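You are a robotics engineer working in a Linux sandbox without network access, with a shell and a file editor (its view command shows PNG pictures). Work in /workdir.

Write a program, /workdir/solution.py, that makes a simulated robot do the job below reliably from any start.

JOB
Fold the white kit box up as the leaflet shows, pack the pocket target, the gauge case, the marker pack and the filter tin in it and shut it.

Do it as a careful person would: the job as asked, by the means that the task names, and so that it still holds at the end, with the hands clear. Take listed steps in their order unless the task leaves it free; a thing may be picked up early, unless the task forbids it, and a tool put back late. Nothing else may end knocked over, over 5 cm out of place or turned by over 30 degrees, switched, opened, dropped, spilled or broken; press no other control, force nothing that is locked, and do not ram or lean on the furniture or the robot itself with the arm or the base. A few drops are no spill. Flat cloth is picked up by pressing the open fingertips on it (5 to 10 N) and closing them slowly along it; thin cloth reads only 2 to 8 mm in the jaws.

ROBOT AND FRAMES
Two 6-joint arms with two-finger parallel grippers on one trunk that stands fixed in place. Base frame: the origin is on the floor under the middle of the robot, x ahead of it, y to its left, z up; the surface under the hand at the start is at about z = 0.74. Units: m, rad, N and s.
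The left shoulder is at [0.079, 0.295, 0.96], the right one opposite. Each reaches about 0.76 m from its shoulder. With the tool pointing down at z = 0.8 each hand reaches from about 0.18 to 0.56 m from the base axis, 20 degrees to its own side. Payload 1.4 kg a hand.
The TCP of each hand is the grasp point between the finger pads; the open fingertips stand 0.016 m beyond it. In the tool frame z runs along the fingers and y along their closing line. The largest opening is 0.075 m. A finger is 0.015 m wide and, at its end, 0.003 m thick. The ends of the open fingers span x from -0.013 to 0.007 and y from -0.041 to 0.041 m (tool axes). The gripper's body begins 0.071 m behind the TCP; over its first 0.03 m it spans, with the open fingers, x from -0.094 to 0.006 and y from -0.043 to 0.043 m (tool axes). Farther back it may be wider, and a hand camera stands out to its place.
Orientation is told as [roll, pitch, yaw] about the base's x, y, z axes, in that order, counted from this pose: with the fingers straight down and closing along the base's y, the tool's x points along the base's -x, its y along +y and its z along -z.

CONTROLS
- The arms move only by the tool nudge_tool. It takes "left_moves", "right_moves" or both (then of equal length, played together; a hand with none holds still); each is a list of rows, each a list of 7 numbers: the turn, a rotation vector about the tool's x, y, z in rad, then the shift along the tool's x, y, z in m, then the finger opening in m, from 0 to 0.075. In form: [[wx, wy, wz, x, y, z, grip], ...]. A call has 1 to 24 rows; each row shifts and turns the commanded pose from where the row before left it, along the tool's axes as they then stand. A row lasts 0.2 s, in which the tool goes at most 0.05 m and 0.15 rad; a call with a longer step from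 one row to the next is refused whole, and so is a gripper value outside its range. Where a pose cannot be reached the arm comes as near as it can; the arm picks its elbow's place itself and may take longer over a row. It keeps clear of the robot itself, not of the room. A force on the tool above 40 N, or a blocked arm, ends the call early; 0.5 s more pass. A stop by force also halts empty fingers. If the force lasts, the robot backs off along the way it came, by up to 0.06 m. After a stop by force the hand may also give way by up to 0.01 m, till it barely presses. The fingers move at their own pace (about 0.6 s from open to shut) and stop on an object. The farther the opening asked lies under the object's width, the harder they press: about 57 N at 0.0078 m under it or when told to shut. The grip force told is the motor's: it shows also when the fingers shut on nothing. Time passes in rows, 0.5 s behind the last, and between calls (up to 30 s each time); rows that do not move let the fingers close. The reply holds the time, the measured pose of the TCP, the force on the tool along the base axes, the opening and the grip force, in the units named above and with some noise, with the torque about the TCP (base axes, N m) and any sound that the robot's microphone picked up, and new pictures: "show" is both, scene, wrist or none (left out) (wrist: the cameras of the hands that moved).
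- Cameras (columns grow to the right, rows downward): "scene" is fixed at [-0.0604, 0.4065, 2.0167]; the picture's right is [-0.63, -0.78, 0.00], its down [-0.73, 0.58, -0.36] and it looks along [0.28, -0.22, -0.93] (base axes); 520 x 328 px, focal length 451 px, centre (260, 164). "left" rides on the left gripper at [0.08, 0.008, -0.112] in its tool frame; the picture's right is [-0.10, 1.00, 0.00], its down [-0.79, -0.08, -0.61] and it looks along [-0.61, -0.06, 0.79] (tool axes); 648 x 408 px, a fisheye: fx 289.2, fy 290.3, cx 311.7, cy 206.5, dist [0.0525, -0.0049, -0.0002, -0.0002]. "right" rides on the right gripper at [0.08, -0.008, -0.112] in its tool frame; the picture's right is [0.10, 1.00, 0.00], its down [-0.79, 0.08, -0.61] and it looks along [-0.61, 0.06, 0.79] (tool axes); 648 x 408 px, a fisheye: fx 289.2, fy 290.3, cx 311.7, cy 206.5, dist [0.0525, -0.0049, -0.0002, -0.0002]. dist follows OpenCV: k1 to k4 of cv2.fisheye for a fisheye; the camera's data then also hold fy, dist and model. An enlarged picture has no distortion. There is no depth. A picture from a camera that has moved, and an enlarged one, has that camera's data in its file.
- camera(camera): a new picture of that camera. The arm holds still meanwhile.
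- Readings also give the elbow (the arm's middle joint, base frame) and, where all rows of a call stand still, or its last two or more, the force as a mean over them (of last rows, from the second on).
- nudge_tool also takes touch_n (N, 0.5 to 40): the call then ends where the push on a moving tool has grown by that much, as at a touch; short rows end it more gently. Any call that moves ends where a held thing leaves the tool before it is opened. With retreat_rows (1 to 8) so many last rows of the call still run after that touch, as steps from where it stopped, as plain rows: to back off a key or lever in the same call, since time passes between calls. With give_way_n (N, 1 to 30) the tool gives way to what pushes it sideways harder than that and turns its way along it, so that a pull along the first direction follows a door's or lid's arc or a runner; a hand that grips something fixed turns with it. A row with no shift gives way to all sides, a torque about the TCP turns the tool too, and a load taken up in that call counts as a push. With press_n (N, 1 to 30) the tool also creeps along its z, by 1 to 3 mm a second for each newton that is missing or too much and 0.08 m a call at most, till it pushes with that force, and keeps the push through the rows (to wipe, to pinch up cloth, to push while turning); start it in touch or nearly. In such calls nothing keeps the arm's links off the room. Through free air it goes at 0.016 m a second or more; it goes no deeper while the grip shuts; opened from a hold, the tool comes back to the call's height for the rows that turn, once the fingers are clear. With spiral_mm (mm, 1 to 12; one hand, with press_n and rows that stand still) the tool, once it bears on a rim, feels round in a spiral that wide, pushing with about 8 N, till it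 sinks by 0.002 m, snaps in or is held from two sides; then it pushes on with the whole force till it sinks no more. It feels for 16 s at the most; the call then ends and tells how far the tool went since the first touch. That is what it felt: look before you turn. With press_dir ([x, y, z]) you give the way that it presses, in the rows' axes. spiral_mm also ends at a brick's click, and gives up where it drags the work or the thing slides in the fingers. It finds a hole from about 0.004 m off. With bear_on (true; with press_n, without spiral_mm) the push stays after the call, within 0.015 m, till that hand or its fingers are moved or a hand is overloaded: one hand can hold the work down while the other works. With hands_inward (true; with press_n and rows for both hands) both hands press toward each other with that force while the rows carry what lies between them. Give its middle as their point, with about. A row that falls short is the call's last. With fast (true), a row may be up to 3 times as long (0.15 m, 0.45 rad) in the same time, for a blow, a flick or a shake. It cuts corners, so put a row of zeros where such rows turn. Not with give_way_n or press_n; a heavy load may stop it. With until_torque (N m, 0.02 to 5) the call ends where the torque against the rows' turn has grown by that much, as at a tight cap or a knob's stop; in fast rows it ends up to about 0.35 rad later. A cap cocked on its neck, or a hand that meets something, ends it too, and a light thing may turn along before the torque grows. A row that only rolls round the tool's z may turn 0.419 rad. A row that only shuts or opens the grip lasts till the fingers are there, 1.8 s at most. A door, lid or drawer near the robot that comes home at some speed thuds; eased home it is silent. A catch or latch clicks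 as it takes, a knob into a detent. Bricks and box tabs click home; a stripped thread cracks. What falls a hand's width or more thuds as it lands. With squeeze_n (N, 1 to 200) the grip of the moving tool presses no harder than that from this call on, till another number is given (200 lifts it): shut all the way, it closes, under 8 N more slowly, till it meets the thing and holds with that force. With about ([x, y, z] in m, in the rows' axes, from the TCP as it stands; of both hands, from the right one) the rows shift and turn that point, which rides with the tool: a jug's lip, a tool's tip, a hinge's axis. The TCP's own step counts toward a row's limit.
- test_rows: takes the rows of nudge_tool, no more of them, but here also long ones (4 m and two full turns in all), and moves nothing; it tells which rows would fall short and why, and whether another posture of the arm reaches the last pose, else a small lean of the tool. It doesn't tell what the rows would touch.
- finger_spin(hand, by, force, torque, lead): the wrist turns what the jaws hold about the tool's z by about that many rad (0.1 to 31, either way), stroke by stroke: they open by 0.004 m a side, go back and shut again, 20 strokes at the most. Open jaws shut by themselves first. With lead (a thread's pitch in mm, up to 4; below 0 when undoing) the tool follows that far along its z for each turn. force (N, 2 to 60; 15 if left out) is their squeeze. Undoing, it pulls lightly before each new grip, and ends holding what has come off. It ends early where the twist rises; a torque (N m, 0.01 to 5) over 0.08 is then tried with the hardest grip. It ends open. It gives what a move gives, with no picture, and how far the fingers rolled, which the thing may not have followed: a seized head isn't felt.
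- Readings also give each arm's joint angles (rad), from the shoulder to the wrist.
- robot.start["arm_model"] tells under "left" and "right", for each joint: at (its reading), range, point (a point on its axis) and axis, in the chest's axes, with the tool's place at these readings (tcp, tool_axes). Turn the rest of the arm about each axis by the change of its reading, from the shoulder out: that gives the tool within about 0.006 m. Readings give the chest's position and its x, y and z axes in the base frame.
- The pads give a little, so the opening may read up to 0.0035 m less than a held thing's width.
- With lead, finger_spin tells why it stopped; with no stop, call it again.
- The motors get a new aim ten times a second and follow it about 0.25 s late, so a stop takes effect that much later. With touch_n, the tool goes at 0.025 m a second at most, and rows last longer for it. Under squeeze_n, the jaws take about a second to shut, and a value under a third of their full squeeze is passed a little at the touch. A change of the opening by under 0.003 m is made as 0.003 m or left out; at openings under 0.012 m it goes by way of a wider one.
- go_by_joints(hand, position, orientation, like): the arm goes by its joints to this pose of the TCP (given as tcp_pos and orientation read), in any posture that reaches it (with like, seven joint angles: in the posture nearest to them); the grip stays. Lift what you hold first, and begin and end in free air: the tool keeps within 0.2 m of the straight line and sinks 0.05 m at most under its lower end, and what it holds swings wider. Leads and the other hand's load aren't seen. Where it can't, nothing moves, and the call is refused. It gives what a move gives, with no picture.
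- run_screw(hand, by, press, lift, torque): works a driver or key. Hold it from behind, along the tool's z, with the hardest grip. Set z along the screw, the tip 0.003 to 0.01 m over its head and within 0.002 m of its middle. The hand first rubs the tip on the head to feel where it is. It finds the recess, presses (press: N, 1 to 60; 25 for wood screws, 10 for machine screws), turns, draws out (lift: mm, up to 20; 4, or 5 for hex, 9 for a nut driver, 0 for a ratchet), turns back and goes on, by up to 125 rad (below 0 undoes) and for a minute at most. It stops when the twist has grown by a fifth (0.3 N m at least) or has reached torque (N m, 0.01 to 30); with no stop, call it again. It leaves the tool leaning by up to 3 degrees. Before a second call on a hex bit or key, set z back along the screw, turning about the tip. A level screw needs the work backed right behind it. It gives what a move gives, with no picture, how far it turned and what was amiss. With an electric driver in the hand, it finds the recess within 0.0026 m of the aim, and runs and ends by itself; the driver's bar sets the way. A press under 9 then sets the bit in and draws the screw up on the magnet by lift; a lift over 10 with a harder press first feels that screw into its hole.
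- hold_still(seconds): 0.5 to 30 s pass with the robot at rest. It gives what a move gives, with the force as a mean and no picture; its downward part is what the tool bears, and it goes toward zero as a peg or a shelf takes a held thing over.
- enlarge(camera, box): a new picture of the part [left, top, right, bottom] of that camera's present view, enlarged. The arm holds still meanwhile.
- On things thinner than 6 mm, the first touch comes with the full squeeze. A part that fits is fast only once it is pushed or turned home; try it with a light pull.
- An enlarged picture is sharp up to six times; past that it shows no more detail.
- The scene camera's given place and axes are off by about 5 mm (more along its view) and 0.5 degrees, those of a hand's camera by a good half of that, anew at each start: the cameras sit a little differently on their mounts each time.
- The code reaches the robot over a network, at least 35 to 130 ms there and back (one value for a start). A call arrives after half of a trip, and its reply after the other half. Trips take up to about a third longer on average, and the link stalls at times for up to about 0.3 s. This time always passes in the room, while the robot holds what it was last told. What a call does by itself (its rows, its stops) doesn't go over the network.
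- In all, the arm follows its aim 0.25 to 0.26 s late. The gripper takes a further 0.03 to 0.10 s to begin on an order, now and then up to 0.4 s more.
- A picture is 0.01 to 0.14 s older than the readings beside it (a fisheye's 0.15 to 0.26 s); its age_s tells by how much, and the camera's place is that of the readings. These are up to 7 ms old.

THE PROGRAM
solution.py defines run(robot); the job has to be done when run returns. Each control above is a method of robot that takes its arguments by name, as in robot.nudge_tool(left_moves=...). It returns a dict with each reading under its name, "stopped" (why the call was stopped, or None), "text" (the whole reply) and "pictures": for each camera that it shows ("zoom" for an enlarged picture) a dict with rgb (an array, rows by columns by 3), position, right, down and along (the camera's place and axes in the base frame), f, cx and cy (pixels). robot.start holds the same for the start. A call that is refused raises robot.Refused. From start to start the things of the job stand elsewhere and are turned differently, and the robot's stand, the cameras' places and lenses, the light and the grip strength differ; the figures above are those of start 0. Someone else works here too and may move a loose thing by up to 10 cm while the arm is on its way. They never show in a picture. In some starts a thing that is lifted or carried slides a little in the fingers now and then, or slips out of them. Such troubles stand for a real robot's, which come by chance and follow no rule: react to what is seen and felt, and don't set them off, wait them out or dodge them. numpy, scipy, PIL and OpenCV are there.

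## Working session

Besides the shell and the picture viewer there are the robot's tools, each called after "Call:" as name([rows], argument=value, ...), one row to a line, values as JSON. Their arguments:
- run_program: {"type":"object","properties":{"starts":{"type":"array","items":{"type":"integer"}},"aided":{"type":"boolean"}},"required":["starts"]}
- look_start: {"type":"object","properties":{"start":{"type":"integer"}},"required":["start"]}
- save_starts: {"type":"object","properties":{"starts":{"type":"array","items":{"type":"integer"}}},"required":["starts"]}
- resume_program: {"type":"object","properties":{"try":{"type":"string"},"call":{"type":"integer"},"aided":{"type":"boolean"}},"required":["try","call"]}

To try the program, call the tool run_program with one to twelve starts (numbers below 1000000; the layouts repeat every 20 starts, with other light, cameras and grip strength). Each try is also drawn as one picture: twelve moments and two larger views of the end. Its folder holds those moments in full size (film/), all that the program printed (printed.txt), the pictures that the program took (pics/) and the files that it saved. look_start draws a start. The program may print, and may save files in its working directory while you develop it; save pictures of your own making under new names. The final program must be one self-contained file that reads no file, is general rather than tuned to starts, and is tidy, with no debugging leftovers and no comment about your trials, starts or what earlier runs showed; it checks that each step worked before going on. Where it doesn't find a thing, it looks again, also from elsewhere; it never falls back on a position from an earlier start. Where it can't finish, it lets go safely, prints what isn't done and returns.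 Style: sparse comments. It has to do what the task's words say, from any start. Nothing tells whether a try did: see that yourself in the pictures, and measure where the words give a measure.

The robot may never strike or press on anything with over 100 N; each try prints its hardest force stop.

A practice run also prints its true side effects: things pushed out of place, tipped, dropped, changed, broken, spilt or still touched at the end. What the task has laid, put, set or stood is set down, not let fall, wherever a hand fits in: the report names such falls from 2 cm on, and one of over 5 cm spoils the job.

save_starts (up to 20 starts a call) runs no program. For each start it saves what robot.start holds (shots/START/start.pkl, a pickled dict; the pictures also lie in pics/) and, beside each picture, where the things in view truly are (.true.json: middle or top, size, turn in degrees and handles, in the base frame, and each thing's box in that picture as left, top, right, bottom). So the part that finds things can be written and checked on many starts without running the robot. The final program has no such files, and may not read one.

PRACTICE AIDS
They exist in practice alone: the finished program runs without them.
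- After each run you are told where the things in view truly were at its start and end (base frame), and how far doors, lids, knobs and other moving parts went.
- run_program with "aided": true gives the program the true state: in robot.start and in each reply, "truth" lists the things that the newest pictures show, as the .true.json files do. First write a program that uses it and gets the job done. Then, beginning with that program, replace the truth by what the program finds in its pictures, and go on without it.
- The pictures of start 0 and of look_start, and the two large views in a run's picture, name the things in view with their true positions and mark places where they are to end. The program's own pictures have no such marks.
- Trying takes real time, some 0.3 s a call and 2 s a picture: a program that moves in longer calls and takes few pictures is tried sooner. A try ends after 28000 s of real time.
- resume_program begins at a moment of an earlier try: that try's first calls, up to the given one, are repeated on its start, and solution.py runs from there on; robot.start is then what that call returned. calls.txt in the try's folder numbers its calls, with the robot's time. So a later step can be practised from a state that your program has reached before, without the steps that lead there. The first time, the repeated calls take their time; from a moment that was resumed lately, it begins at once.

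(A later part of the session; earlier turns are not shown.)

```bash
cd /workdir/src; cat b_see.py
```

```text
# ---------------------------------------------------------------- seeing

CELL = 0.005
CHECKER = 6.8
GROUND = np.stack(np.meshgrid(np.arange(0.1, 0.85, CELL), np.arange(-0.55, 0.8, CELL), [TABLE], indexing='ij'), -1)[:, :, 0]


def camera_pose(picture):
    axes = np.array([picture['right'], picture['down'], picture['along']]).T
    return np.array(picture['position'], float), Rotation.from_matrix(axes).as_matrix()


def widen(mask, n):
    return cv2.dilate(mask.astype('u1'), np.ones((n, n))) > 0


def narrow(mask, n):
    return ~widen(~mask, n)


class View:
    """A picture and its camera's pose, sorted into mat, card and the dark hand."""

    def __init__(self, picture, eye, axes):
        self.lens, self.eye, self.axes = {k: v for k, v in picture.items() if k != 'rgb'}, eye, axes
        self.rgb = cv2.GaussianBlur(picture['rgb'].astype('f4'), (0, 0), 0.8) + 2
        red, green, blue = self.rgb.transpose(2, 0, 1)
        self.red, self.white = red, np.percentile(red, 95)
        tint, cool = np.log(green / red), np.log(blue / green)
        teal = (tint > 0.18) & (np.abs(cool + 0.06) < 0.3) & (green > 0.25 * self.white)
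        # Colours count from the mat's, which takes the camera's cast out.
        self.tint = tint - (np.median(tint[teal]) if teal.any() else 0.33)
        self.cool = cool - (np.median(cool[teal]) if teal.any() else -0.06)
        self.mat = (np.abs(self.tint) < 0.17) & (np.abs(self.cool) < 0.15) & (green > 0.2 * self.white)
        self.card = (np.abs(self.tint + 0.4) < 0.17) & (np.abs(self.cool + 0.08) < 0.2) & (red > 0.55 * self.white)
        self.dark = widen(narrow((green < 0.36 * self.white) & ~self.mat, 11), 15)

    def colour(self, name):
        """From -1 to 1, how much each pixel looks like a good's colour, or like the target's black."""
        tint, cool = self.tint, self.cool
        if name == 'pocket target':
            neutral = (np.abs(tint + 0.36) < 0.25) & (np.abs(cool + 0.05) < 0.3)
            mean = cv2.GaussianBlur(self.red, (0, 0), 8)
            return np.clip(5 * (1 - self.red / mean), -1, 1) * widen(narrow(neutral, 3), 5) * (mean > 0.2 * self.white)
        mask = {'gauge case': cool > 0.35, 'marker pack': (cool < -0.7) & (tint < -0.3),
                'filter tin': (cool < -0.28) & (tint > 0)}[name]
        filled = np.zeros(mask.shape, 'f4')
        for contour in cv2.findContours(narrow(mask, 2).astype('u1'), cv2.RETR_EXTERNAL, cv2.CHAIN_APPROX_SIMPLE)[0]:
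            cv2.fillConvexPoly(filled, cv2.convexHull(contour), 1)
        return 2 * np.maximum(filled, mask & widen(filled, 5)) - 1

    def pixels(self, points):
        x, y, z = np.moveaxis((points - self.eye) @ self.axes, -1, 0)
        lens = self.lens
        if lens.get('model') != 'fisheye':
            z = np.maximum(z, 1e-3)
            return np.stack([lens['cx'] - 0.5 + lens['f'] * x / z, lens['cy'] - 0.5 + lens['f'] * y / z], -1)
        r = np.hypot(x, y) + 1e-12
        t = np.minimum(np.arctan2(r, z), 1.7)
        scale = t * np.polyval([*lens['dist'][::-1], 1], t * t) / r
        return np.stack([lens['cx'] + lens['f'] * x * scale, lens['cy'] + lens['fy'] * y * scale], -1)

    def within(self, uv):
        height, width = self.red.shape
        return (uv > 3).all(-1) & (uv < [width - 4, height - 4]).all(-1)

    @staticmethod
    def sample(image, uv):
        if image.dtype == bool:
            return map_coordinates(image.view('u1'), [uv[..., 1], uv[..., 0]], order=0) > 0
        return map_coordinates(image, [uv[..., 1], uv[..., 0]], order=1, mode='nearest')

    def shows(self, mask, points):
        uv = self.pixels(points)
        return self.sample(mask, uv) & self.within(uv)

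    def edges(self, box):
        """The card's edges that should show: points, panels, pixels, outward normals and their gradients."""
        face = np.array([np.sign((self.eye - t) @ R[:, 2]) for R, t in box.frames.values()])
        points, tangents, outward, normals = box.rim(face)
        sight = self.eye - points
        sight /= np.linalg.norm(sight, axis=1)[:, None]
        uv = self.pixels(points)
        k = np.flatnonzero(self.within(uv) & (np.abs((sight * normals).sum(1)) > 0.15))
        k = k[~box.cuts(self.eye, points[k], OWNER[k], 0.995)]
        # Against more card, an edge shows only by its dark cut face.
        k = k[((sight * outward).sum(1)[k] > 0.15) | ~box.cuts(self.eye, (points + outward * MM)[k], OWNER[k])]
        slope = np.stack([self.pixels(points[k] + d * 1e-5) - uv[k] for d in np.eye(3)], -1) / 1e-5
        across = np.einsum('nij,nj->ni', slope, tangents[k])[:, ::-1] * [1, -1]
        across /= np.linalg.norm(across, axis=1)[:, None] + 1e-12
        across *= np.sign((np.einsum('nij,nj->ni', slope, outward[k]) * across).sum(1))[:, None]
        return points[k], OWNER[k], uv[k], across, np.einsum('ni,nij->nj', across, slope)

    def steps(self, uv, across, span):
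        """How far along each normal the brightness drops most, and whether it does so clearly."""
        s = np.arange(-span - 2, span + 2.01, 0.5)
        line = uv[:, None] + s[None, :, None] * across[:, None]
        bright, hidden = self.sample(self.red, line), self.sample(self.dark, line)
        drop, s = (bright[:, :-4] - bright[:, 4:]) * ~hidden[:, 2:-2], s[2:-2]
        i, j = np.arange(len(uv)), np.argmax(drop * np.exp(-0.5 * (s / span) ** 2), 1).clip(1, len(s) - 2)
        a, b, c = drop[i, j - 1], drop[i, j], drop[i, j + 1]
        offset = s[j] + 0.25 * np.clip((a - c) / np.minimum(a - 2 * b + c, -1e-6), -1, 1) + 0.37
        return offset, (b > 0.1 * self.white) & (a > 0) & (c > 0), ~hidden[:, hidden.shape[1] // 2]


class Fit:
    """The card's pose, the named creases and the cameras' poses, drawn onto the edges in the views."""

    def __init__(self, views, box, spans, shift, creases, wobble):
        spread = np.r_[shift, shift, shift / 0.1, np.radians(list(creases.values())), np.tile(np.repeat(wobble, 3), len(views))]
        prior, x, first = np.diag(spread ** -2.0), np.zeros(len(spread)), 3 + len(creases)
        for span in spans:
            J, offset, clear, seen, owner = self.measure(views, box, creases, span)
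            dx, scale = np.zeros(len(x)), max(span / 5, 0.6)
            for _ in range(5):
                w = clear / (1 + ((offset - J @ dx) / scale) ** 2) ** (1 if span > 5 else 2) / scale ** 2 / 3
                A = J.T @ (J * w[:, None]) + prior
                dx = np.linalg.solve(A, J.T @ (w * offset) - prior @ x)
            x += dx
            box = Box(box.pose + [*dx[:2], np.degrees(dx[2])],
                      {**box.angles, **{n: box[n] + np.degrees(d) for n, d in zip(creases, dx[3:])}})
            for view, d in zip(views, dx[first:].reshape(-1, 6)):
                view.eye, view.axes = view.eye + d[:3], matrix(d[3:]) @ view.axes
        self.box, self.covariance = box, np.linalg.inv(A)
        self.spread = dict(zip(creases, np.degrees(np.sqrt(np.diag(self.covariance)[3:]))))
        self.hit, self.seen, self.owner = clear & (np.abs(offset - J @ dx) < 1.2), seen, owner

    @staticmethod
    def measure(views, box, creases, span):
        parts = []
        for i, view in enumerate(views):
            points, owner, uv, across, g = view.edges(box)
            J = np.zeros((len(points), 3 + len(creases) + 6 * len(views)))
            J[:, :2], J[:, 2] = g[:, :2], np.cross(points - box.at(0, 0), g)[:, 2]
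            for j, name in enumerate(creases, 3):
                c = box.crease(name, (0, 0))
                J[:, j] = np.cross(points - c.point, g) @ c.axis * MOVED_BY[name][owner]
            j = 3 + len(creases) + 6 * i
            J[:, j:j + 6] = -np.c_[g, np.cross(points - view.eye, g)]
            parts.append((J, *view.steps(uv, across, span), owner))
        return [np.concatenate(part) for part in zip(*parts)]


def find_blank(view):
    """The flat blank whose outline best matches the white patch on the mat, and its score."""
    image = view.shows(view.card, GROUND).astype('f4') - view.shows(view.mat, GROUND)
    n, best = 72, (-np.inf, None)
    cells = np.stack(np.meshgrid(*[np.arange(-n, n + 1) * CELL] * 2, indexing='ij'), -1)
    shape = np.any([inside(outline, cells.reshape(-1, 2)) for outline in OUTLINES.values()], 0).reshape(cells.shape[:2])
    ring = widen(shape, 11) & ~shape
    template = (shape / shape.sum() - ring / ring.sum()).astype('f4')
    for yaw in range(0, 360, 4):
        turned = cv2.warpAffine(template, cv2.getRotationMatrix2D((n, n), yaw, 1), template.shape)
        score = cv2.filter2D(image, -1, turned, borderType=cv2.BORDER_CONSTANT)
        i = np.unravel_index(score.argmax(), score.shape)
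        if score[i] > best[0]:
            best = score[i], Box([*GROUND[i][:2], yaw])
    return best


# name: (length, width and height, its place in the box); a lane stays free for a finger to hold the base down
GOODS = {'pocket target': ((58, 44, 16), (-38, 36)), 'gauge case': ((62, 42, 20), (38, 36)),
         'marker pack': ((44, 44, 18), (-50, -28)), 'filter tin': ((45, 45, 19), (50, -28))}


class Good:
    """One of the goods, lying flat with the middle of its underside at `foot`."""

    def __init__(self, name, foot, yaw):
        self.name, self.foot, self.yaw, self.R = name, foot, yaw, about(UP, yaw)
        self.size = np.array(GOODS[name][0]) * MM
        ring = np.c_[cos(np.arange(0, 360, 5)), sin(np.arange(0, 360, 5)), np.zeros(72)]
        if name != 'filter tin':
            ring /= np.abs(ring).max(1)[:, None]
        self.outline = foot + (ring * self.size / 2) @ self.R.T

    def gap(self, points):
        distance = np.linalg.norm(points[:, None, :2] - self.outline[:, :2], axis=-1).min(1)
        return np.where(inside(self.outline[:, :2], points), -distance, distance).min()

    def stencil(self, eye, n):
        """How it should look from the eye on a 1 mm grid at the height of its top: 1 on its colour, -1 beside it."""
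        top = self.foot + UP * self.size[2]
        if self.name == 'pocket target':
            xy = (np.mgrid[-n:n + 1, -n:n + 1].T.swapaxes(0, 1) @ self.R[:2, :2]) / CHECKER
            black = (np.abs(xy) < (3.5, 2.5)).all(-1) & (np.round(xy).sum(-1) % 2 == 1)
            return (2 * black - 1) * (np.abs(xy) < (4, 3)).all(-1)
        seen = eye + (self.outline - eye) * (eye[2] - top[2]) / (eye[2] - self.foot[2])
        cells = (np.r_[self.outline, seen] - top)[:, 1::-1] / MM + n
        shape = cv2.fillConvexPoly(np.zeros((2 * n + 1,) * 2, 'u1'), cv2.convexHull((cells * 16).astype('i4')), 1, shift=4) > 0
        return 2 * shape - widen(shape, 13).astype(int)


def find_good(view, name):
    """The good where its stencil best matches its colour, or None."""
    colour, n, best, plane = view.colour(name), 52, (0.5, None), GROUND + UP * 0.02
    if name == 'pocket target':
        mask = widen(colour > 0.8, 5) & widen(colour < -0.8, 5) & ~view.dark
        hidden = view.dark
    else:
        mask = colour > 0
        hidden = view.dark & ~widen(mask, 5)
    cover = cv2.blur((view.shows(mask, plane) & (np.linalg.norm(plane - view.eye, axis=-1) < 0.45)).astype('f4'), (9, 9))
    for _ in range(3):
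        i = np.unravel_index(cover.argmax(), cover.shape)
        if cover[i] < 0.2 or best[1]:
            break
        cover[np.linalg.norm(GROUND - GROUND[i], axis=-1) < 0.05] = 0
        for floor in (0.003, 0.021):
            height = GOODS[name][0][2] * MM
            middle = view.eye + (plane[i] - view.eye) * (view.eye[2] - TABLE - floor - height) / (view.eye[2] - plane[i][2])
            grid = middle + np.mgrid[-70:71, -70:71, 0:1][..., 0].transpose(1, 2, 0) * MM
            image = view.sample(colour, view.pixels(grid)) * view.shows(~hidden, grid)
            for yaw in range(0, 1 if name == 'filter tin' else 180, 3):
                stencil = Good(name, middle - UP * height, yaw).stencil(view.eye, n)
                match = cv2.matchTemplate(image.astype('f4'), stencil.astype('f4'), cv2.TM_CCORR) / np.abs(stencil).sum()
                j = np.unravel_index(match.argmax(), match.shape)
                if match[j] - 2 * floor > best[0]:
                    best = match[j] - 2 * floor, Good(name, grid[j[0] + n, j[1] + n] - UP * height, yaw)
    return best
```

```bash
cd /workdir/dev; ls; grep -n "def " job.py z1.py z2.py z3.py | head -100; cat mk2.py; cat ov.py; cat sm.sh
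```

```text
arm.py
base.py
c1.py
c2.py
c3.py
d1.py
dbg.py
dry.py
dry2.py
dryall.sh
e1.py
e2.py
e3.py
fit006.pkl
head.py
job.py
kin.py
l1.py
last.sh
lib.py
map.npy
mk.py
mk2.py
model.py
move.py
move_old.py
new.py
off.py
ov.py
pin.py
py
sheet.py
show.py
sm.sh
t1.py
t10.py
t11.py
t12.py
t13.py
t2.py
t3.py
t4.py
t5.py
t6.py
t7.py
t8.py
t9.py
track.py
txt.py
x1.py
x2.py
x3.py
x4.py
x5.py
x6.py
x7.py
x8.py
x_body.py
xl.py
y1.py
y2.py
y3.py
y4.py
y5.py
y6.py
y7.py
y8.py
y9.py
z1.py
z2.py
z3.py
job.py:1:def unit(v): return np.asarray(v,float)/np.linalg.norm(v)
job.py:2:def tool(z,cam):
job.py:7:    def __init__(s,o,ax,out,up): s.o,s.ax,s.out,s.up=o,ax,out,up
job.py:8:    def way(s,deg): return s.out*np.cos(np.radians(deg))+s.up*np.sin(np.radians(deg))
job.py:10:    def RB(s): return rv([0,0,s.box[2]])
job.py:11:    def W(s,X,Y,Z=0.): return np.r_[s.box[:2],TABLE]+s.RB()@np.array([X,Y,Z])*MM
job.py:12:    def B(s,p): return s.RB().T@(p-np.r_[s.box[:2],TABLE])/MM
job.py:13:    def D(s,X,Y,Z=0.): return s.RB()@np.array([X,Y,Z],float)
job.py:14:    def crease(s,name,at):
job.py:20:    def upright(s,h,pts,spin=0.,least=0.):
job.py:27:    def rise(s,h,z=.11):
job.py:33:    def press(s,h,p,R,force):
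job.py:37:    def park(s,h):
job.py:39:    def lever(s,h,name,at,cam,last=48.,inset=.011,squeeze=15.,press=20.,assist=4.,parts=1):
job.py:44:        def pose(t,more,V,P=0.,dz=0.):
job.py:61:    def erect(s,h,name,at,cam,depth=.016,tilt=25.):
job.py:67:        def pose(deg,hand,more=0.,V=3.,off=0.,dz=0.):
job.py:76:    def most(s,h,pose,lo,hi):
job.py:79:    def take(s,h,name,at,cam):
job.py:83:    def slide(s,h,to):
job.py:88:    def let_go(s,h):
job.py:90:    def overfold(s,h,name,at,cam,r,last):
job.py:96:    def ear(s,h,name,last=150.,far=.039,depth=.014,wait=0,flip=1):
job.py:100:        def pose(deg,wall,grip,M=0.,dz=0.):
job.py:116:    def hold(s,h,X,Y,force=9.,spin=0.):
job.py:118:    def on(s,name,X,Y,Z=0.,**ang):
job.py:122:    def raise_front(s,h,X=15.):
job.py:124:        def pose(f,total,H,V,M):
job.py:130:    def roll_in(s,h,X=0.,r=38.):
job.py:133:        def pose(f,total,tilt,grip,H,V,gap=0.):
job.py:145:    def flatten(s,h,name,at,cam,r,turn=122.,last=152.,heavy=20.,parts=1):
job.py:148:        def pose(deg,hand,F=ZERO[:3],M=0.,more=-.01):
job.py:160:    def crush(s,h,name,at,cam,loads=(20,26,30,30,30),last=156):
job.py:163:        def pose(deg,V,dz=0.,k=1.):
job.py:177:    def grab(s,h,X,Y,cam,Z=28.):
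job.py:180:    def carry(s,h,path):
z1.py:1:def goods(s):
z1.py:3:def relook(s): s.call('camera',camera='scene'); s.look()
z1.py:4:def lift_lid(s,h,r,last=96.):
z1.py:6:    def pose(b,f,M=0.,T=0.,g=0.):
z1.py:16:def main(s):
z2.py:1:def goods(s):
z2.py:3:def relook(s): s.call('camera',camera='scene'); s.look()
z2.py:4:def stand(s,h,name,at,cam):
z2.py:11:def main(s):
z2.py:13:    def pose(th,V,g,Z=17):
z3.py:1:def relook(s): s.call('camera',camera='scene'); s.look()
z3.py:2:def lean(s,lam,psi):
z3.py:5:def push(s,phi,S=135.,N=1.2,V=0.,gap=0.):
z3.py:9:def goods(s):
z3.py:12:def pack(s):
z3.py:27:def main(s):
z3.py:29:    def left(phi,N,H):
z3.py:33:    def both(phi,N,Y,Z,H,n=1):
# mk2.py [final] [truth=1] [upto=step] [from=run:step] [exp=file]
import sys,glob,base64,re
A=dict((a.split('=')+[1])[:2] for a in sys.argv[1:]); src='\n\n'.join(open(f).read() for f in sorted(glob.glob('/workdir/src/*.py')))
if 'final' not in A:
    if 'from' in A:
        run,step=A.pop('from').split(':'); d=glob.glob(f'/workdir/runs/{run}*')[0]; A['after']=step
        A['state']=base64.b64encode(open(f'{d}/state_{step}.pkl','rb').read()).decode()
        print(d.split('/')[-1],re.findall(f'== saved {step} at call (\\d+)',open(d+'/say.txt').read()))
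    src+=open('/workdir/dev/ov.py').read()+(open(f'/workdir/dev/{A["exp"]}.py').read() if 'exp' in A else '')+f'\nCFG={A!r}\n'
open('/workdir/solution.py','w').write(src); compile(src,'s','exec')


# ======== development overlay
import pickle,sys,base64,traceback,time,zlib
LOG=[]
SHORT={'right side':'sideR','left side':'sideL','right front ear':'fearR','left front ear':'fearL','right back ear':'bearR','left back ear':'bearL','front wall':'front','wall top':'top','inner wall':'inner','back wall':'back','lid':'lid','lid flap':'flap','right lid wing':'wingR','left lid wing':'wingL'}
GOODN=('pocket target','gauge case','marker pack','filter tin')
def say(*a): LOG.append(dict(tag='say',t=' '.join(str(np.round(x,1)) if isinstance(x,(np.ndarray,float)) else str(x) for x in a)))
def I(v): return '['+' '.join(f'{x:.0f}' for x in v)+']'
def felt(a):
    p,R,P,A=a.chain.forward(a.q); lag=a.friction(a.q)
    return np.linalg.lstsq(np.cross(A,p+R@TIP-P)/(STIFFNESS*lag)[:,None],(a.asked-a.q)/lag-a.lead,rcond=None)[0]
class Spy:
    def __init__(s,robot): s._r=robot; s.start=robot.start; s.Refused=robot.Refused; s.n=0
    def __getattr__(s,name):
        def f(**k):
            r=getattr(s._r,name)(**k); s.n+=1
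            return r
        return f
def where():
    f=sys._getframe(2); out=[]
    while f:
        if f.f_code.co_name not in ('call','play','line','repeat','run','<module>','look','estimate','<lambda>','views','main') and 'solution' in f.f_code.co_filename: out.append(f.f_code.co_name)
        f=f.f_back
    return '.'.join(out[:2][::-1])
class Dev(Job):
    T=None
    def note_truth(s,r):
        if s.T is None: s.T=dict(ang={},goods={},box=None,boff=np.zeros(3),tilt=0)
        T=s.T; ch=[]
        for t in r.get('truth',[]):
            k=SHORT.get(t['name'][14:])
            if k and 'now' in t:
                if abs(t['now']-T.setdefault('shown',{}).get(k,0))>1.5: T['shown'][k]=t['now']; ch.append(f'{k}={t["now"]:.0f}')
                T['ang'][k]=t['now']
            elif t['name']=='white kit box':
                b=np.r_[t['centre'][:2],t['yaw']]
                if T['box'] is None or norm((b-T.get('sb',b))[:2])>.0015 or abs(wrap(b[2]-T.get('sb',b)[2]))>1.5 or abs(t.get('tilt',0)-T['tilt'])>1: ch.append(f'BOX{I(b*[1e3,1e3,1])}'+(f't{t["tilt"]}' if t.get('tilt') else '')); T['sb']=b
                T['box']=b; T['tilt']=t.get('tilt',0)
            elif t['name'] in GOODN:
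                g=np.r_[t['centre'],t.get('yaw',0),t.get('tilt',0)]; o=T['goods'].get(t['name'])
                if o is not None and norm((g-o)[:3])>.002: ch.append(t['name'][:5]+I(g*[1e3,1e3,1e3,1,1]))
                T['goods'][t['name']]=g
        return ' '.join(ch)
    def call(s,control,**k):
        try: r=Job.call(s,control,**k)
        except Fault as e: say('REFUSED',control,e); raise
        s.pend=(where(),[a for a in s.arms if a.name+'_moves' in k],s.note_truth(r),control)
        if control!='nudge_tool': s.trace()
        return r
    def trace(s):
        if not getattr(s,'pend',None): return
        w,arms,ch,control=s.pend; s.pend=None; r=s.reply; b=s.box or Box([0,0,0]); t=f'  {s.robot.n} {w}'
        for a in arms:
            (p,R),(q,Q)=a.tip(),a.aim(); t+=f' {a.name[0].upper()}{I(b.local(p))} e{I((p-q)@b.R/MM)} F{I(felt(a)@b.R)} w{I(np.degrees(rotvec(R@Q.T)@b.R))} o{a.opening/MM:.1f}/{a.squeeze:.0f}'
        bad=r['stopped'] or next((x for x in r['text'].split('\n') if 'out of reach' in x),'')
        say(t,ch,r.get('heard') or '',('!! '+bad[:150]) if bad else '')
    def play(s,*a,**k):
        try: Job.play(s,*a,**k)
        finally: s.trace()
    def recover(s,fault):
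        say('FAULT',s.robot.n,where(),str(fault)[:200],[f.name for f in traceback.extract_tb(fault.__traceback__)][1:5]); Job.recover(s,fault)
    def view(s,arm,*a,**k):
        v=Job.view(s,arm,*a,**k); c=s.reply['pictures'][arm.name]
        v.id=len(LOG); LOG.append(dict(tag='view',n=s.robot.n,where=where(),arm=arm.name,pic={**c,'rgb':cv2.imencode('.jpg',c['rgb'],[cv2.IMWRITE_JPEG_QUALITY,95])[1]},eye=v.eye,axes=v.axes,tip=arm.tip(),opening=arm.opening,T=pickle.loads(pickle.dumps(s.T))))
        return v
    def true_box(s): return Box(s.T['box']+s.T['boff'],s.T['ang'])
    def estimate(s,views,*a,**k):
        e=dict(tag='look',n=s.robot.n,where=where(),ids=[v.id for v in views],args=a,kw=k,prior=(s.box.pose,s.box.angles),T=pickle.loads(pickle.dumps(s.T))); LOG.append(e)
        aided=s.T['box'] is not None
        if CFG.get('truth'): b=s.true_box(); msg=''
        else:
            t0=time.time(); b=Job.estimate(s,views,*a,**k); msg=f'{time.time()-t0:.1f}s'
            if aided:
                t=s.true_box(); d=b.pose-t.pose; d[2]=wrap(d[2])
                msg+=f' ERR {I(d*[1e3,1e3,1])} '+' '.join(f'{n}{b[n]-t[n]:+.0f}' for n in NAMES[1:] if abs(b[n]-t[n])>3)
        e['got']=(b.pose,b.angles)
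        say('look',s.robot.n,e['where'],I(b.pose*[1e3,1e3,1]),' '.join(f'{n}={b[n]:.0f}' for n in NAMES[1:] if abs(b[n]-s.box[n])>2.5),msg)
        return b
    def spy(s,view,name):
        if CFG.get('truth'):
            for k,g in s.T['goods'].items(): s.goods[k]=Good(k,np.r_[g[:2]+s.T['boff'][:2],g[2]-GOODS[k][0][2]/2e3],g[3]+90)
            return s.goods.get(name)
        g=Job.spy(s,view,name); msg=''
        if g and name in s.T['goods']:
            t=s.T['goods'][name]; msg=f'ERR {I((g.foot+UP*g.size[2]/2-t[:3]-np.r_[s.T["boff"][:2],0])*1e3)} {(g.yaw-t[3]+45)%90-45:.0f}'
        if name: say('spy',s.robot.n,name[:6],(I(g.foot*1e3),g.yaw) if g else None,msg)
        return g
    def map_table(s,views):
        Job.map_table(s,views)
        if s.T['box'] is not None: s.T['boff']=s.box.pose-s.T['box']; s.T['boff'][2]=wrap(s.T['boff'][2])
        LOG.append(dict(tag='map',room=s.room,box=s.box.pose)); say('edge',s.table_edge*1e3,'boff',s.T['boff']*[1e3,1e3,1])
    def save(s,name):
        d={k:v for k,v in s.__dict__.items() if k not in('robot','reply','arms','left','right','box','pend')}
        d['goods']={k:(g.foot,g.yaw) for k,g in s.goods.items()}; d['box']=(s.box.pose,s.box.angles); d['n']=s.robot.n
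        d['arms']=[({k:v for k,v in a.__dict__.items() if k!='chain'},a.chain.__dict__) for a in s.arms]
        open(f'state_{name}.pkl','wb').write(zlib.compress(pickle.dumps(d))); say('== saved',name,'at call',s.robot.n,f't={s.reply["time_s"]:.0f}')
def restore(blob,spy):
    d=pickle.loads(zlib.decompress(blob)); s=Dev.__new__(Dev); s.robot=spy; s.reply=spy.start; spy.n=d.pop('n'); arms=[]
    for ad,cd in d.pop('arms'):
        a=Arm.__new__(Arm); a.__dict__.update(ad); a.chain=Chain.__new__(Chain); a.chain.__dict__.update(cd); arms.append(a)
    s.__dict__.update(d); s.box=Box(*s.box); s.taken_from=None; s.looked=None; s.goods={k:Good(k,*g) for k,g in d.get('goods',{}).items()}; s.arms=tuple(arms); s.left,s.right=arms
    return s
def run(robot):
    np.set_printoptions(suppress=True); spy=Spy(robot); names=[f.__name__ for f in Job.STEPS]
    if CFG.get('state'): s=restore(base64.b64decode(CFG['state']),spy)
    else: s=Dev(spy); s.note_truth(robot.start)
    try:
        if 'main' in globals() and CFG.get('state'): main(s)
        else:
            for n in names[names.index(CFG['after'])+1 if CFG.get('after') else 0:names.index(CFG.get('upto','shut'))+1]:
                getattr(s,n)(); s.save(n)
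            if 'main' in globals(): main(s)
        say('END ok',' '.join(f'{k}={v:.0f}' for k,v in s.T['ang'].items()))
    except (Fault,Unfinished) as e:
        say('END FAILED',s.robot.n,repr(e)[:200],[f.name for f in traceback.extract_tb(e.__traceback__)][1:6])
        s.recover(e); print('Not done:',e)
    except Exception: say('END CRASH',traceback.format_exc()[-700:])
    pickle.dump(LOG,open('log.pkl','wb')); open('say.txt','w').write('\n'.join(e['t'] for e in LOG if e['tag']=='say')+'\n')
#!/bin/bash
# sm.sh N : summary of the last N runs
date +%T; for d in $(ls -d /workdir/runs/* | tail -${1:-1}); do echo "## $(basename $d)"; grep -E "${2:-^[^ ]|!!}" $d/say.txt | cut -c1-${3:-210}; done
```

```bash
cd /workdir/dev; sed -n 116,145p job.py; sed -n 11,22p z2.py; awk '($1+0>=213 && $1+0<=300)' ../runs/098_start6/say.txt | grep -vE "view.swing|swing   $" | cut -c1-170
```

```text
    def hold(s,h,X,Y,force=9.,spin=0.):
        p=s.W(X,Y,3); R=s.upright(h,[p],spin,least=25); s.press(h,p,R,-UP*force)
    def on(s,name,X,Y,Z=0.,**ang):
        """A point of a panel and the panel's axes, at these crease angles."""
        R,t=frames({**s.ang,**ang})[name]
        return s.W(0,0,1.5)+s.RB()@(t+R@np.array([X,Y,Z])*MM),s.RB()@R
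    def raise_front(s,h,X=15.):
        cam=s.D(1,0); c,r=s.erect(h,'roll',(X,-187.1),cam,.014); Y=-139-max(r,c.r-.017)/MM; ax=s.D(-1,0)
        def pose(f,total,H,V,M):
            p,R=s.on('inner',X,Y,front=f,top=(total-f)/2,inner=(total-f)/2)
            return p,tool(R[:,1],cam),0.,np.r_[s.D(0,H,-V),ax*M]
        for w in ((0,100,5,2,.35),(15,115,7,2,.35),(35,132,7,2,.3),(60,145,6,2,.1),(88,146,6,2,0)):
            s.line(h,[pose(*w)],step=.006,rest=8*(w[0]>80)); stf(s,h,f'front {w[0]} {bx(s)}')
        s.line(h,[pose(70,125,3,1,0),pose(50,95,0,0,0)],step=.008); s.let_go(h)
    def roll_in(s,h,X=0.,r=38.):
        """Push the inner wall over and down with one fingertip, then clamp the double wall."""
        cam=s.D(1,0); a=s.arms[h]; f0,i0=s.ang['front'],s.ang['roll']
        def pose(f,total,tilt,grip,H,V,gap=0.):
            top=np.interp(total,(50,130,180),(0,15,90)); p,_=s.on('inner',X,-141.5-r,-3.5-gap,front=f,top=top,inner=total-top)
            z=s.D(0,np.sin(np.radians(tilt)),-np.cos(np.radians(tilt))); y=s.D(0,np.cos(np.radians(tilt)),np.sin(np.radians(tilt)))
            F=s.D(0,H,-V)
            return p-y*grip/2,tool(z,cam),grip,np.r_[F,np.cross(y*grip/2,F)]
        p,R,g,_=pose(f0,i0,20,.05,0,0,10); s.swing(h,p+UP*.04,R,grip=g)
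        s.line(h,[(p,R)],rest=1); stf(s,h,'at')
        for w in ((f0+8,i0+8,20,.05,1.5,1),(70,i0+12,20,.05,2,3),(86,i0+22,20,.05,1,6),(88,90,15,.05,-1,9),(88,110,10,.05,-2.5,11),(88,130,5,.045,-4,11),(88,145,0,.04,-5,9)):
            s.line(h,[pose(*w)],step=.006,rest=1); stf(s,h,f'roll {w[:2]}',(0,1,0))
        R=tool(-UP,cam); s.save('down')
        for g,Z,V in ((.03,26,8),(.022,25,6),(.014,24,6),(0.,23,6)):
            s.line(h,[(s.W(X,-83.2,Z),R,g,-UP*V)],step=.003,rest=3,loose=True); stf(s,h,f'clamp {a.opening:.4f} {s.last[h+"_grasp_force"]} {"click" in s.last["text"]} {bx(s)}')
    def flatten(s,h,name,at,cam,r,turn=122.,last=152.,heavy=20.,parts=1):
def main(s):
    h='left'; s.look(); X=58
    def pose(th,V,g,Z=17):
        t=np.radians(th); R=tool(s.D(np.sin(t),0,-np.cos(t)),s.D(1,0)); F=-UP*V
        return s.W(X,-83.2,Z),R,g,np.r_[F,np.cross(s.D(-.13,0),F)]
    s.line(h,[pose(22,0,.012),pose(10,0,.03),pose(0,0,.04),pose(0,0,.04,80)]); s.rise('right'); s.park('right'); relook(s)
    s.grab(h,91.5,0,s.D(0,1)); s.carry(h,[(*s.box,.01),(.385,.325,np.pi,.01),(.385,.325,np.pi,0)]); s.let_go(h); relook(s)
    s.hold('right',0,316)
    for name in ('bearR','bearL'):
        s.ear(h,name,last=159); s.look()
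    s.rise('right'); s.park('right'); s.save('ears'); relook(s)
    s.grab(h,91.5,45,s.D(0,1)); P=np.pi
  218 lever.swing L[16 -151 71] e[1 2 -1] F[-0 -0 0] w[0 -0 -0] o75.1/0   
  219 front.lever L[16 -154 5] e[1 2 -2] F[-0 -0 0] w[0 -0 -0] o75.1/0   
  220 front.lever L[17 -151 -2] e[2 5 -4] F[0 3 -24] w[1 -1 -0] o75.1/0   
  221 front.lever L[16 -149 -1] e[1 4 -3] F[-0 3 -22] w[1 0 -0] o70.7/17   
  222 front.lever L[16 -143 17] e[1 3 -3] F[-0 3 -23] w[-0 -0 0] o59.0/7 inner=35 top=15  
  223 front.lever L[15 -152 24] e[-1 -5 4] F[0 0 -5] w[-2 -0 0] o68.8/0 inner=12 top=4 fearL=83  
  224 front.lever L[16 -147 88] e[1 0 -1] F[-0 0 1] w[-0 -0 -0] o69.1/0   
  229 take.swing L[16 -193 54] e[1 0 -3] F[-0 0 0] w[0 -1 0] o38.0/0   
  230 front.take L[16 -172 11] e[1 0 -2] F[0 0 -1] w[0 -0 -0] o38.0/0   
  231 front.take L[15 -176 12] e[-0 -3 3] F[0 1 -6] w[-0 -0 0] o11.7/11 inner=18  
  232 front.take L[14 -142 39] e[-1 -3 3] F[-0 -1 -3] w[-1 1 1] o2.0/58 inner=75 top=15  
  233 front.raise_front L[14 -130 40] e[-1 3 -1] F[0 3 -0] w[0 0 1] o2.0/58 inner=83  
  234 front.raise_front L[13 -118 49] e[-2 3 -3] F[0 5 -1] w[0 1 0] o2.0/58 inner=86 front=13  
  235 front.raise_front L[13 -104 60] e[-2 -0 -2] F[0 6 -1] w[-0 1 0] o2.0/58 BOX[392 323 -180]t3 inner=93 front=21  
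  236 front.raise_front L[12 -78 69] e[-3 2 -1] F[1 5 -2] w[0 1 -0] o2.0/58 BOX[392 323 -180] inner=74 top=12 front=59 fearL=87  
  237 front.raise_front L[12 -52 74] e[-3 4 -1] F[1 3 -3] w[0 1 -0] o2.0/58 inner=52 top=8 front=87 fearL=89  
  238 front.raise_front L[14 -117 78] e[-1 -0 -2] F[0 0 1] w[-0 0 0] o2.0/58 inner=44 top=5 front=47  
  239 raise_front.let_go L[15 -117 79] e[-0 -0 -0] F[-0 0 -0] w[0 -0 -0] o50.6/0 front=45  
  240 raise_front.let_go L[15 -116 130] e[0 0 0] F[-0 -0 -0] w[0 -0 -0] o50.6/0   
  245 roll_in.swing L[56 -160 109] e[1 1 -1] F[-0 -0 0] w[0 -0 -0] o50.6/0   
  246 front.roll_in L[56 -160 70] e[1 0 -1] F[-0 0 -0] w[0 -0 -0] o50.6/0   
  247 front.roll_in L[57 -132 72] e[2 2 -2] F[-0 1 -0] w[1 -1 0] o50.6/0 inner=51 front=55  
  248 front.roll_in L[57 -106 71] e[2 1 -5] F[-0 1 -1] w[0 -1 0] o50.4/0 inner=58 top=7 front=70  
  249 front.roll_in L[55 -83 57] e[0 -3 -9] F[-0 0 -2] w[-1 -0 -0] o50.6/0 top=10 inner=72 front=83  
  250 front.roll_in L[55 -85 44] e[-0 -11 -11] F[-0 -1 -3] w[-3 -0 -0] o50.6/0 top=14 inner=96 front=82  
  251 front.roll_in L[55 -89 34] e[-0 -14 -10] F[-0 -1 -5] w[-3 -0 -0] o50.6/0 inner=117  
  252 front.roll_in L[55 -91 26] e[0 -14 -8] F[-1 -3 -4] w[-3 0 0] o45.4/1 inner=132 front=89  
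  253 front.roll_in L[55 -88 22] e[-0 -10 -5] F[-0 -4 -4] w[-2 0 0] o40.1/1 inner=137 front=90  
  254 front.roll_in L[55 -78 17] e[-0 5 -9] F[0 -1 -3] w[1 0 0] o29.9/0   
  255 front.roll_in L[55 -79 17] e[-0 4 -8] F[0 -1 -0] w[1 0 0] o23.2/9 top=17  
  256 front.roll_in L[54 -82 16] e[-1 1 -8] F[0 0 -1] w[0 0 0] o15.8/14 inner=130 top=36  
  257 front.roll_in L[54 -85 16] e[-1 -2 -7] F[-0 1 -1] w[-0 0 1] o8.1/58 inner=124 top=55  
  258 front.seat_tabs L[55 -83 17] e[-3 0 -0] F[0 -0 1] w[0 1 0] o12.4/5 top=48  
  259 front.seat_tabs L[57 -83 14] e[-1 -0 -3] F[4 -0 -6] w[-0 0 -0] o12.4/5   
  260 front.seat_tabs L[58 -84 14] e[-0 -0 -3] F[8 -0 -14] w[-0 -0 -0] o12.4/5 inner=122 top=52  
  261 front.seat_tabs L[60 -84 13] e[2 -0 -4] F[10 -0 -16] w[-0 -1 -0] o12.2/4 top=54  
  262 front.seat_tabs L[62 -83 11] e[4 -0 -6] F[12 -0 -19] w[-0 -1 -0] o12.2/4 inner=106 top=70  
  263 front.seat_tabs L[62 -84 11] e[3 -0 -6] F[12 -0 -19] w[-0 -1 -1] o11.0/14   
  264 front.seat_tabs L[63 -84 9] e[5 -0 -8] F[13 -0 -21] w[-0 -2 -1] o11.0/13   
  265 front.seat_tabs L[63 -84 9] e[5 -0 -8] F[13 -0 -21] w[-0 -2 -1] o13.9/0 inner=108  
  266 front.seat_tabs L[59 -80 78] e[1 4 -2] F[-0 -1 2] w[1 -0 -0] o40.0/0 BOX[392 322 -180]t9 inner=80 top=39 front=66 lid=4  
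  271 roll_in.swing L[58 -106 98] e[3 2 -0] F[-0 -0 0] w[0 -1 0] o50.0/0   
  272 front.roll_in L[56 -107 57] e[1 0 -1] F[-0 0 -0] w[-0 -0 0] o50.0/0   
  273 front.roll_in L[57 -93 42] e[2 4 -0] F[-0 0 0] w[1 -1 0] o49.9/0 fearR=91 inner=82 front=56  
  274 front.roll_in L[56 -91 40] e[1 -1 4] F[0 3 -8] w[1 -1 1] o49.9/0 fearR=105 front=59 fearL=97  
  275 front.roll_in L[57 -89 38] e[2 -8 15] F[1 5 -21] w[0 -1 1] o50.0/0 fearR=112 inner=85 top=37 front=62 sideR=92 fearL=110  
  276 front.roll_in L[56 -90 41] e[1 -10 17] F[0 1 -20] w[-1 -0 1] o50.2/1   
  277 front.roll_in L[57 -91 43] e[2 -10 17] F[-0 -2 -22] w[-2 -0 1] o50.2/1   
  278 front.roll_in L[56 -89 46] e[1 -10 17] F[-0 -4 -20] w[-2 -0 1] o45.5/2   
  279 front.roll_in L[57 -89 47] e[2 -10 21] F[-1 -5 -20] w[-2 -0 1] o42.3/15 inner=94 top=27 front=64  
  280 front.roll_in L[56 -90 48] e[1 -7 22] F[-0 -0 -23] w[-1 -1 1] o33.8/20 inner=89 top=32 fearL=92  
  281 front.roll_in L[55 -91 49] e[0 -8 24] F[-0 -0 -22] w[-2 -1 0] o26.3/23 inner=84 top=36 front=67  
  282 front.roll_in L[56 -95 49] e[1 -12 25] F[-0 0 -22] w[-3 -1 0] o16.4/14 fearR=110 top=46 inner=75 front=64  
  283 front.roll_in L[55 -96 47] e[-0 -13 24] F[-0 0 -22] w[-3 -0 0] o0.0/41 BOX[392 324 -180]t3 flap=3 fearR=96 inner=73 top=49 front=58 lid=-2 fearL=89  
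  284 front.seat_tabs L[53 -103 50] e[-5 -19 33] F[5 2 -15] w[-4 -0 -2] o12.1/0 fearR=92  
  285 front.seat_tabs L[56 -102 49] e[-2 -19 32] F[9 2 -21] w[-5 -1 -3] o11.9/0   
  286 front.seat_tabs L[59 -104 46] e[1 -20 29] F[13 1 -28] w[-5 -3 -4] o11.9/0 fearR=89 front=56  
  287 front.seat_tabs L[59 -104 45] e[1 -21 28] F[16 0 -32] w[-6 -3 -4] o11.9/0   
  288 front.seat_tabs L[62 -109 56] e[0 -1 -0] F[0 0 0] w[0 0 0] o12.2/0 BOX[390 324 -179] flap=1 top=39 front=52 lid=-0  !! stopped in row 2 (left hand): the force on th
  289 recover.set_grip L[61 -111 55] e[-1 -2 -1] F[-1 1 2] w[-0 0 0] o32.2/0 R[1 320 4] e[2 2 -2] F[0 0 -8] w[0 -0 -0] o0.0/44 top=42 inner=81 front=56  
  290 recover.rise L[60 -86 112] e[-1 1 -10] F[-4 0 8] w[1 1 2] o32.2/0 R[1 320 4] e[2 2 -2] F[0 0 -8] w[0 -0 -0] o0.0/45 inner=79 top=39 front=52  
  291 recover.rise R[-0 320 5] e[-1 -0 1] F[-0 -0 -5] w[0 0 -1] o0.0/44   
  292 recover.rise R[40 356 117] e[3 2 -5] F[-0 -0 0] w[1 -1 -0] o0.0/44 sideL=92  
  294 press.swing R[1 317 91] e[1 1 -2] F[0 0 1] w[0 -0 -0] o0.0/44   
  295 hold.press R[3 320 4] e[3 4 -2] F[-1 -0 -10] w[1 -1 -0] o0.0/44   
```

```bash
cd /workdir/runs; ls | sed -n 40,120p | tr '\n' ' '; grep -l "click" */say.txt */printed.txt 2>/dev/null | head -20
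```

```text
041_start13 042_start13 043_start13 044_start13 045_start13 046_start13 047_start13 048_start13 049_start13 050_start13 051_start13 052_start13 053_start13 054_start13 055_start13 056_start13 057_start13 058_start13 059_start13 060_start13 061_start13 062_start13 063_start13 064_start13 065_start13 066_start13 067_start13 068_start13 069_start13 070_start13 071_start13 072_start13 073_start13 074_start13 075_start13 076_start13 077_start13 078_start13 079_start13 080_start13 081_start13 082_start13 083_start13 084_start13 085_start13 086_start13 087_start13 088_start13 089_start13 090_start0 090_start13 090_start5 091_start13 092_start13 093_start13 094_start13 095_start13 096_start13 097_start0 097_start6 098_start0 098_start6 
```

```bash
cd /workdir/runs; grep -l "roll (" */*.txt | head -20; for f in $(grep -l "roll (" */*.txt | tail -3); do echo "## $f"; grep -E "roll \(|clamp|front [0-9]| at " $f | cut -c1-220 | tail -22; done
```

```text
049_start13/say.txt
050_start13/say.txt
057_start13/say.txt
058_start13/say.txt
064_start13/say.txt
069_start13/say.txt
## 058_start13/say.txt
front 0 box [0.355, 0.317, 0.742] 179.0 0 tip [14 -130 36] aim [15 -133 39] F [1 3 -1] rot [-0 0 0] inner=91.5  
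front 15 box [0.355, 0.317, 0.741] 179.0 0 tip [15 -119 41] aim [15 -122 50] F [1 6 1] rot [-0 0 0] inner=97.2 top=10.0 front=8.6  
front 35 box [0.356, 0.317, 0.747] 179.0 3 tip [15 -106 53] aim [15 -105 60] F [1 8 0] rot [-1 0 -0] inner=104.9 front=14.9 top=10.9  
front 60 box [0.356, 0.317, 0.741] 179.0 0 tip [15 -84 62] aim [15 -82 69] F [1 7 -1] rot [-0 0 -0] inner=86.0 top=8.2 front=52.5 fearL=76.3 sideL=74.9  
front 88 box [0.356, 0.317, 0.741] 179.0 0 tip [15 -59 70] aim [15 -58 74] F [1 5 -3] rot [-1 0 -0] inner=63.8 top=4.6 front=80.4 fearR=87.2 fearL=86.6 sideR=78.9  
saved front at call 161
roll (48.9, 62.4) tip [2 -110 79] aim [0 -112 80] F [-0 0 1] rot [0 -0 0] inner=62.4 front=50.8  
roll (70, 66.4) tip [1 -80 76] aim [0 -80 82] F [-0 1 -0] rot [0 -0 0] inner=71.5 top=3.9 front=68.9 fearL=82.7  
roll (86, 76.4) tip [-0 -59 64] aim [0 -55 71] F [0 1 -3] rot [-1 0 -0] top=5.9 inner=81.1 front=84.5 fearR=88.2 fearL=95.4  
roll (88, 90) tip [0 -54 58] aim [0 -50 61] F [-0 -1 -7] rot [-1 0 -0] inner=83.0 front=91.2 fearR=94.0 fearL=105.1 sideL=77.6  
roll (88, 110) tip [0 -54 55] aim [0 -50 48] F [0 -3 -17] rot [-0 -0 0] top=7.0 inner=86.3 sideL=79.3  
roll (88, 130) tip [1 -55 53] aim [0 -54 36] F [-0 -5 -20] rot [0 1 0] top=7.9 inner=87.9 fearL=105.9 sideL=80.4  
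roll (88, 145) tip [0 -55 51] aim [0 -58 27] F [-0 -7 -22] rot [1 0 0] inner=90.8 sideR=79.7 sideL=81.6  
saved down at call 171
clamp 0.0304 0.3 False box [0.356, 0.317, 0.741] 179.0 0 tip [1 -76 39] aim [0 -83 26] F [0 -2 -18] rot [2 -0 0] top=15.5 inner=109.2 fearR=90.9 fearL=90.8 sideR=82.7 sideL=84.9  
clamp 0.0229 13.3 False box [0.356, 0.317, 0.741] 179.0 0 tip [1 -78 37] aim [0 -83 25] F [-0 -1 -15] rot [1 -0 0] top=16.6 inner=118.4 front=89.7 fearR=89.6 fearL=89.7 sideR=84.2  
clamp 0.0166 21.6 False box [0.356, 0.317, 0.741] 179.0 0 tip [1 -81 37] aim [0 -83 24] F [-0 -1 -15] rot [1 -0 0] top=25.9 inner=122.6 sideR=85.8 sideL=85.9  
clamp 0.0114 45.2 False box [0.356, 0.317, 0.741] 179.0 0 tip [1 -83 36] aim [0 -83 23] F [-0 -1 -15] rot [0 -0 0] top=37.8 inner=125.5 front=90.5 sideR=86.8 sideL=86.8  
clamp 0.0081 50.4 False box [0.356, 0.317, 0.742] 179.0 0 tip [0 -84 34] aim [0 -83 23] F [-0 -0 -23] rot [-0 -0 0] top=54.6 inner=123.5 sideR=87.5 sideL=87.5  
saved clamp at call 178
## 064_start13/say.txt
saved ears at call 137
saved roll at call 148
front 0 box [0.362, 0.32, 0.741] 178.0 0 tip [9 -132 40] aim [15 -133 39] F [1 3 -3] rot [-1 1 0] inner=89.3 top=10.6  
front 15 box [0.361, 0.32, 0.742] 178.0 0 tip [10 -120 45] aim [15 -122 50] F [1 6 1] rot [0 2 -0] inner=96.4 front=9.2  
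front 35 box [0.361, 0.32, 0.747] 178.0 4 tip [11 -107 57] aim [15 -105 60] F [2 8 1] rot [-1 1 -1] inner=104.1 front=14.9 fearL=70.4 sideL=87.1  
front 60 box [0.36, 0.32, 0.742] 178.0 0 tip [12 -82 64] aim [15 -82 69] F [2 6 -2] rot [-0 1 -1] inner=84.4 top=8.1 front=54.3 fearR=83.7 fearL=83.2 sideR=84.6 sideL=83.9  
front 88 box [0.36, 0.32, 0.741] 178.0 0 tip [12 -57 72] aim [15 -58 74] F [1 5 -3] rot [-0 1 -1] inner=61.6 top=4.2 front=82.5 fearR=88.5 fearL=88.4  
saved front at call 161
roll (48.9, 63.6) tip [0 -110 79] aim [-0 -111 80] F [0 1 -1] rot [1 -0 -0] inner=59.5 front=51.8 fearL=82.3 fearR=82.8  
roll (70, 67.6) tip [0 -80 77] aim [0 -79 81] F [0 2 -2] rot [0 -0 0] inner=69.1 top=3.6 front=70.5 fearL=86.2 fearR=86.5  
roll (86, 77.6) tip [-1 -58 61] aim [0 -54 71] F [0 1 -3] rot [-1 0 -0] top=6.3 inner=85.0 front=85.6 fearL=88.9 fearR=88.9  
roll (88, 90) tip [-1 -61 48] aim [0 -50 61] F [-0 -0 -4] rot [-3 0 -0] top=9.1 inner=104.8 front=84.0  
roll (88, 110) tip [-0 -64 35] aim [0 -50 48] F [-0 -1 -5] rot [-3 0 -0] top=10.3 front=89.2 inner=125.8 sideL=86.4 sideR=86.4  
roll (88, 130) tip [-1 -65 27] aim [0 -55 36] F [-0 -3 -6] rot [-2 0 -0] top=13.0 inner=131.0 front=90.4 fearL=89.9 fearR=89.9  
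roll (88, 145) tip [-1 -66 25] aim [0 -59 27] F [-0 -5 -7] rot [-1 0 0] top=16.3  
saved down at call 171
clamp 0.0302 1.8 False box [0.36, 0.32, 0.741] 178.0 0 tip [1 -75 18] aim [0 -83 26] F [0 -1 -3] rot [2 -0 0] top=14.5 sideR=87.3 sideL=87.3  
clamp 0.0221 1.1 False box [0.36, 0.32, 0.741] 178.0 0 tip [1 -79 16] aim [0 -83 25] F [0 -1 -1] rot [1 -0 0] inner=125.8 top=32.6 sideR=88.0 sideL=88.0  
clamp 0.0122 7.0 False box [0.36, 0.32, 0.742] 178.0 0 tip [1 -83 16] aim [0 -83 24] F [-0 0 -1] rot [0 -0 0] inner=123.1 top=50.1  
clamp 0.0083 54.1 False box [0.36, 0.319, 0.743] 178.0 1 tip [1 -84 15] aim [0 -83 23] F [-0 0 -0] rot [0 0 0] top=56.4  
clamp 0.0083 53.9 False box [0.36, 0.319, 0.743] 178.0 1 tip [2 -84 14] aim [0 -83 23] F [-0 0 -9] rot [0 -0 0] inner=122.0 top=57.2  
saved clamp at call 178
## 069_start13/say.txt
roll (48.9, 63.6) tip [56 -111 79] aim [55 -111 80] F [0 1 -1] rot [0 -0 0] inner=60.5 fearR=82.5 front=50.2 fearL=81.9  
roll (70, 67.6) tip [55 -80 77] aim [55 -79 81] F [0 2 -2] rot [0 -0 0] fearR=86.2 inner=69.5 top=3.6 front=68.7 fearL=85.9  
roll (86, 77.6) tip [55 -59 63] aim [55 -54 71] F [-0 1 -3] rot [-1 0 -0] fearR=88.4 top=6.1 inner=83.8 front=82.6 fearL=88.4  
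roll (88, 90) tip [55 -62 51] aim [55 -50 61] F [-0 -0 -4] rot [-3 0 -0] top=8.8 inner=102.9 front=80.2  
roll (88, 110) tip [55 -62 38] aim [55 -50 48] F [-0 -2 -4] rot [-3 0 -0] fearR=89.2 top=10.1 inner=120.4 front=85.8 sideR=87.7 fearL=89.2  
roll (88, 130) tip [55 -67 26] aim [55 -55 36] F [-0 -3 -4] rot [-3 0 -0] front=90.3 inner=138.1 sideR=89.3  
roll (88, 145) tip [55 -67 24] aim [55 -58 27] F [-0 -4 -5] rot [-2 0 0] fearR=89.9 top=13.1 fearL=89.9  
saved down at call 171
clamp 0.0299 1.1 False box [0.36, 0.32, 0.741] 178.0 0 tip [56 -77 18] aim [55 -83 26] F [0 -1 -3] rot [1 -0 0] inner=138.8 top=10.2  
clamp 0.0229 10.6 False box [0.36, 0.32, 0.742] 178.0 0 tip [56 -77 18] aim [55 -83 25] F [0 -1 -1] rot [2 0 0] inner=137.5 top=16.2  
clamp 0.0156 14.4 False box [0.36, 0.32, 0.741] 178.0 0 tip [56 -80 18] aim [55 -83 24] F [0 -0 -1] rot [1 0 0] inner=130.7 top=34.8 sideR=90.0  
clamp 0.0088 39.2 False box [0.36, 0.32, 0.742] 178.0 0 tip [56 -83 17] aim [55 -83 23] F [-0 0 -2] rot [0 -0 0] inner=125.1 top=52.7  
saved clamp at call 175
```

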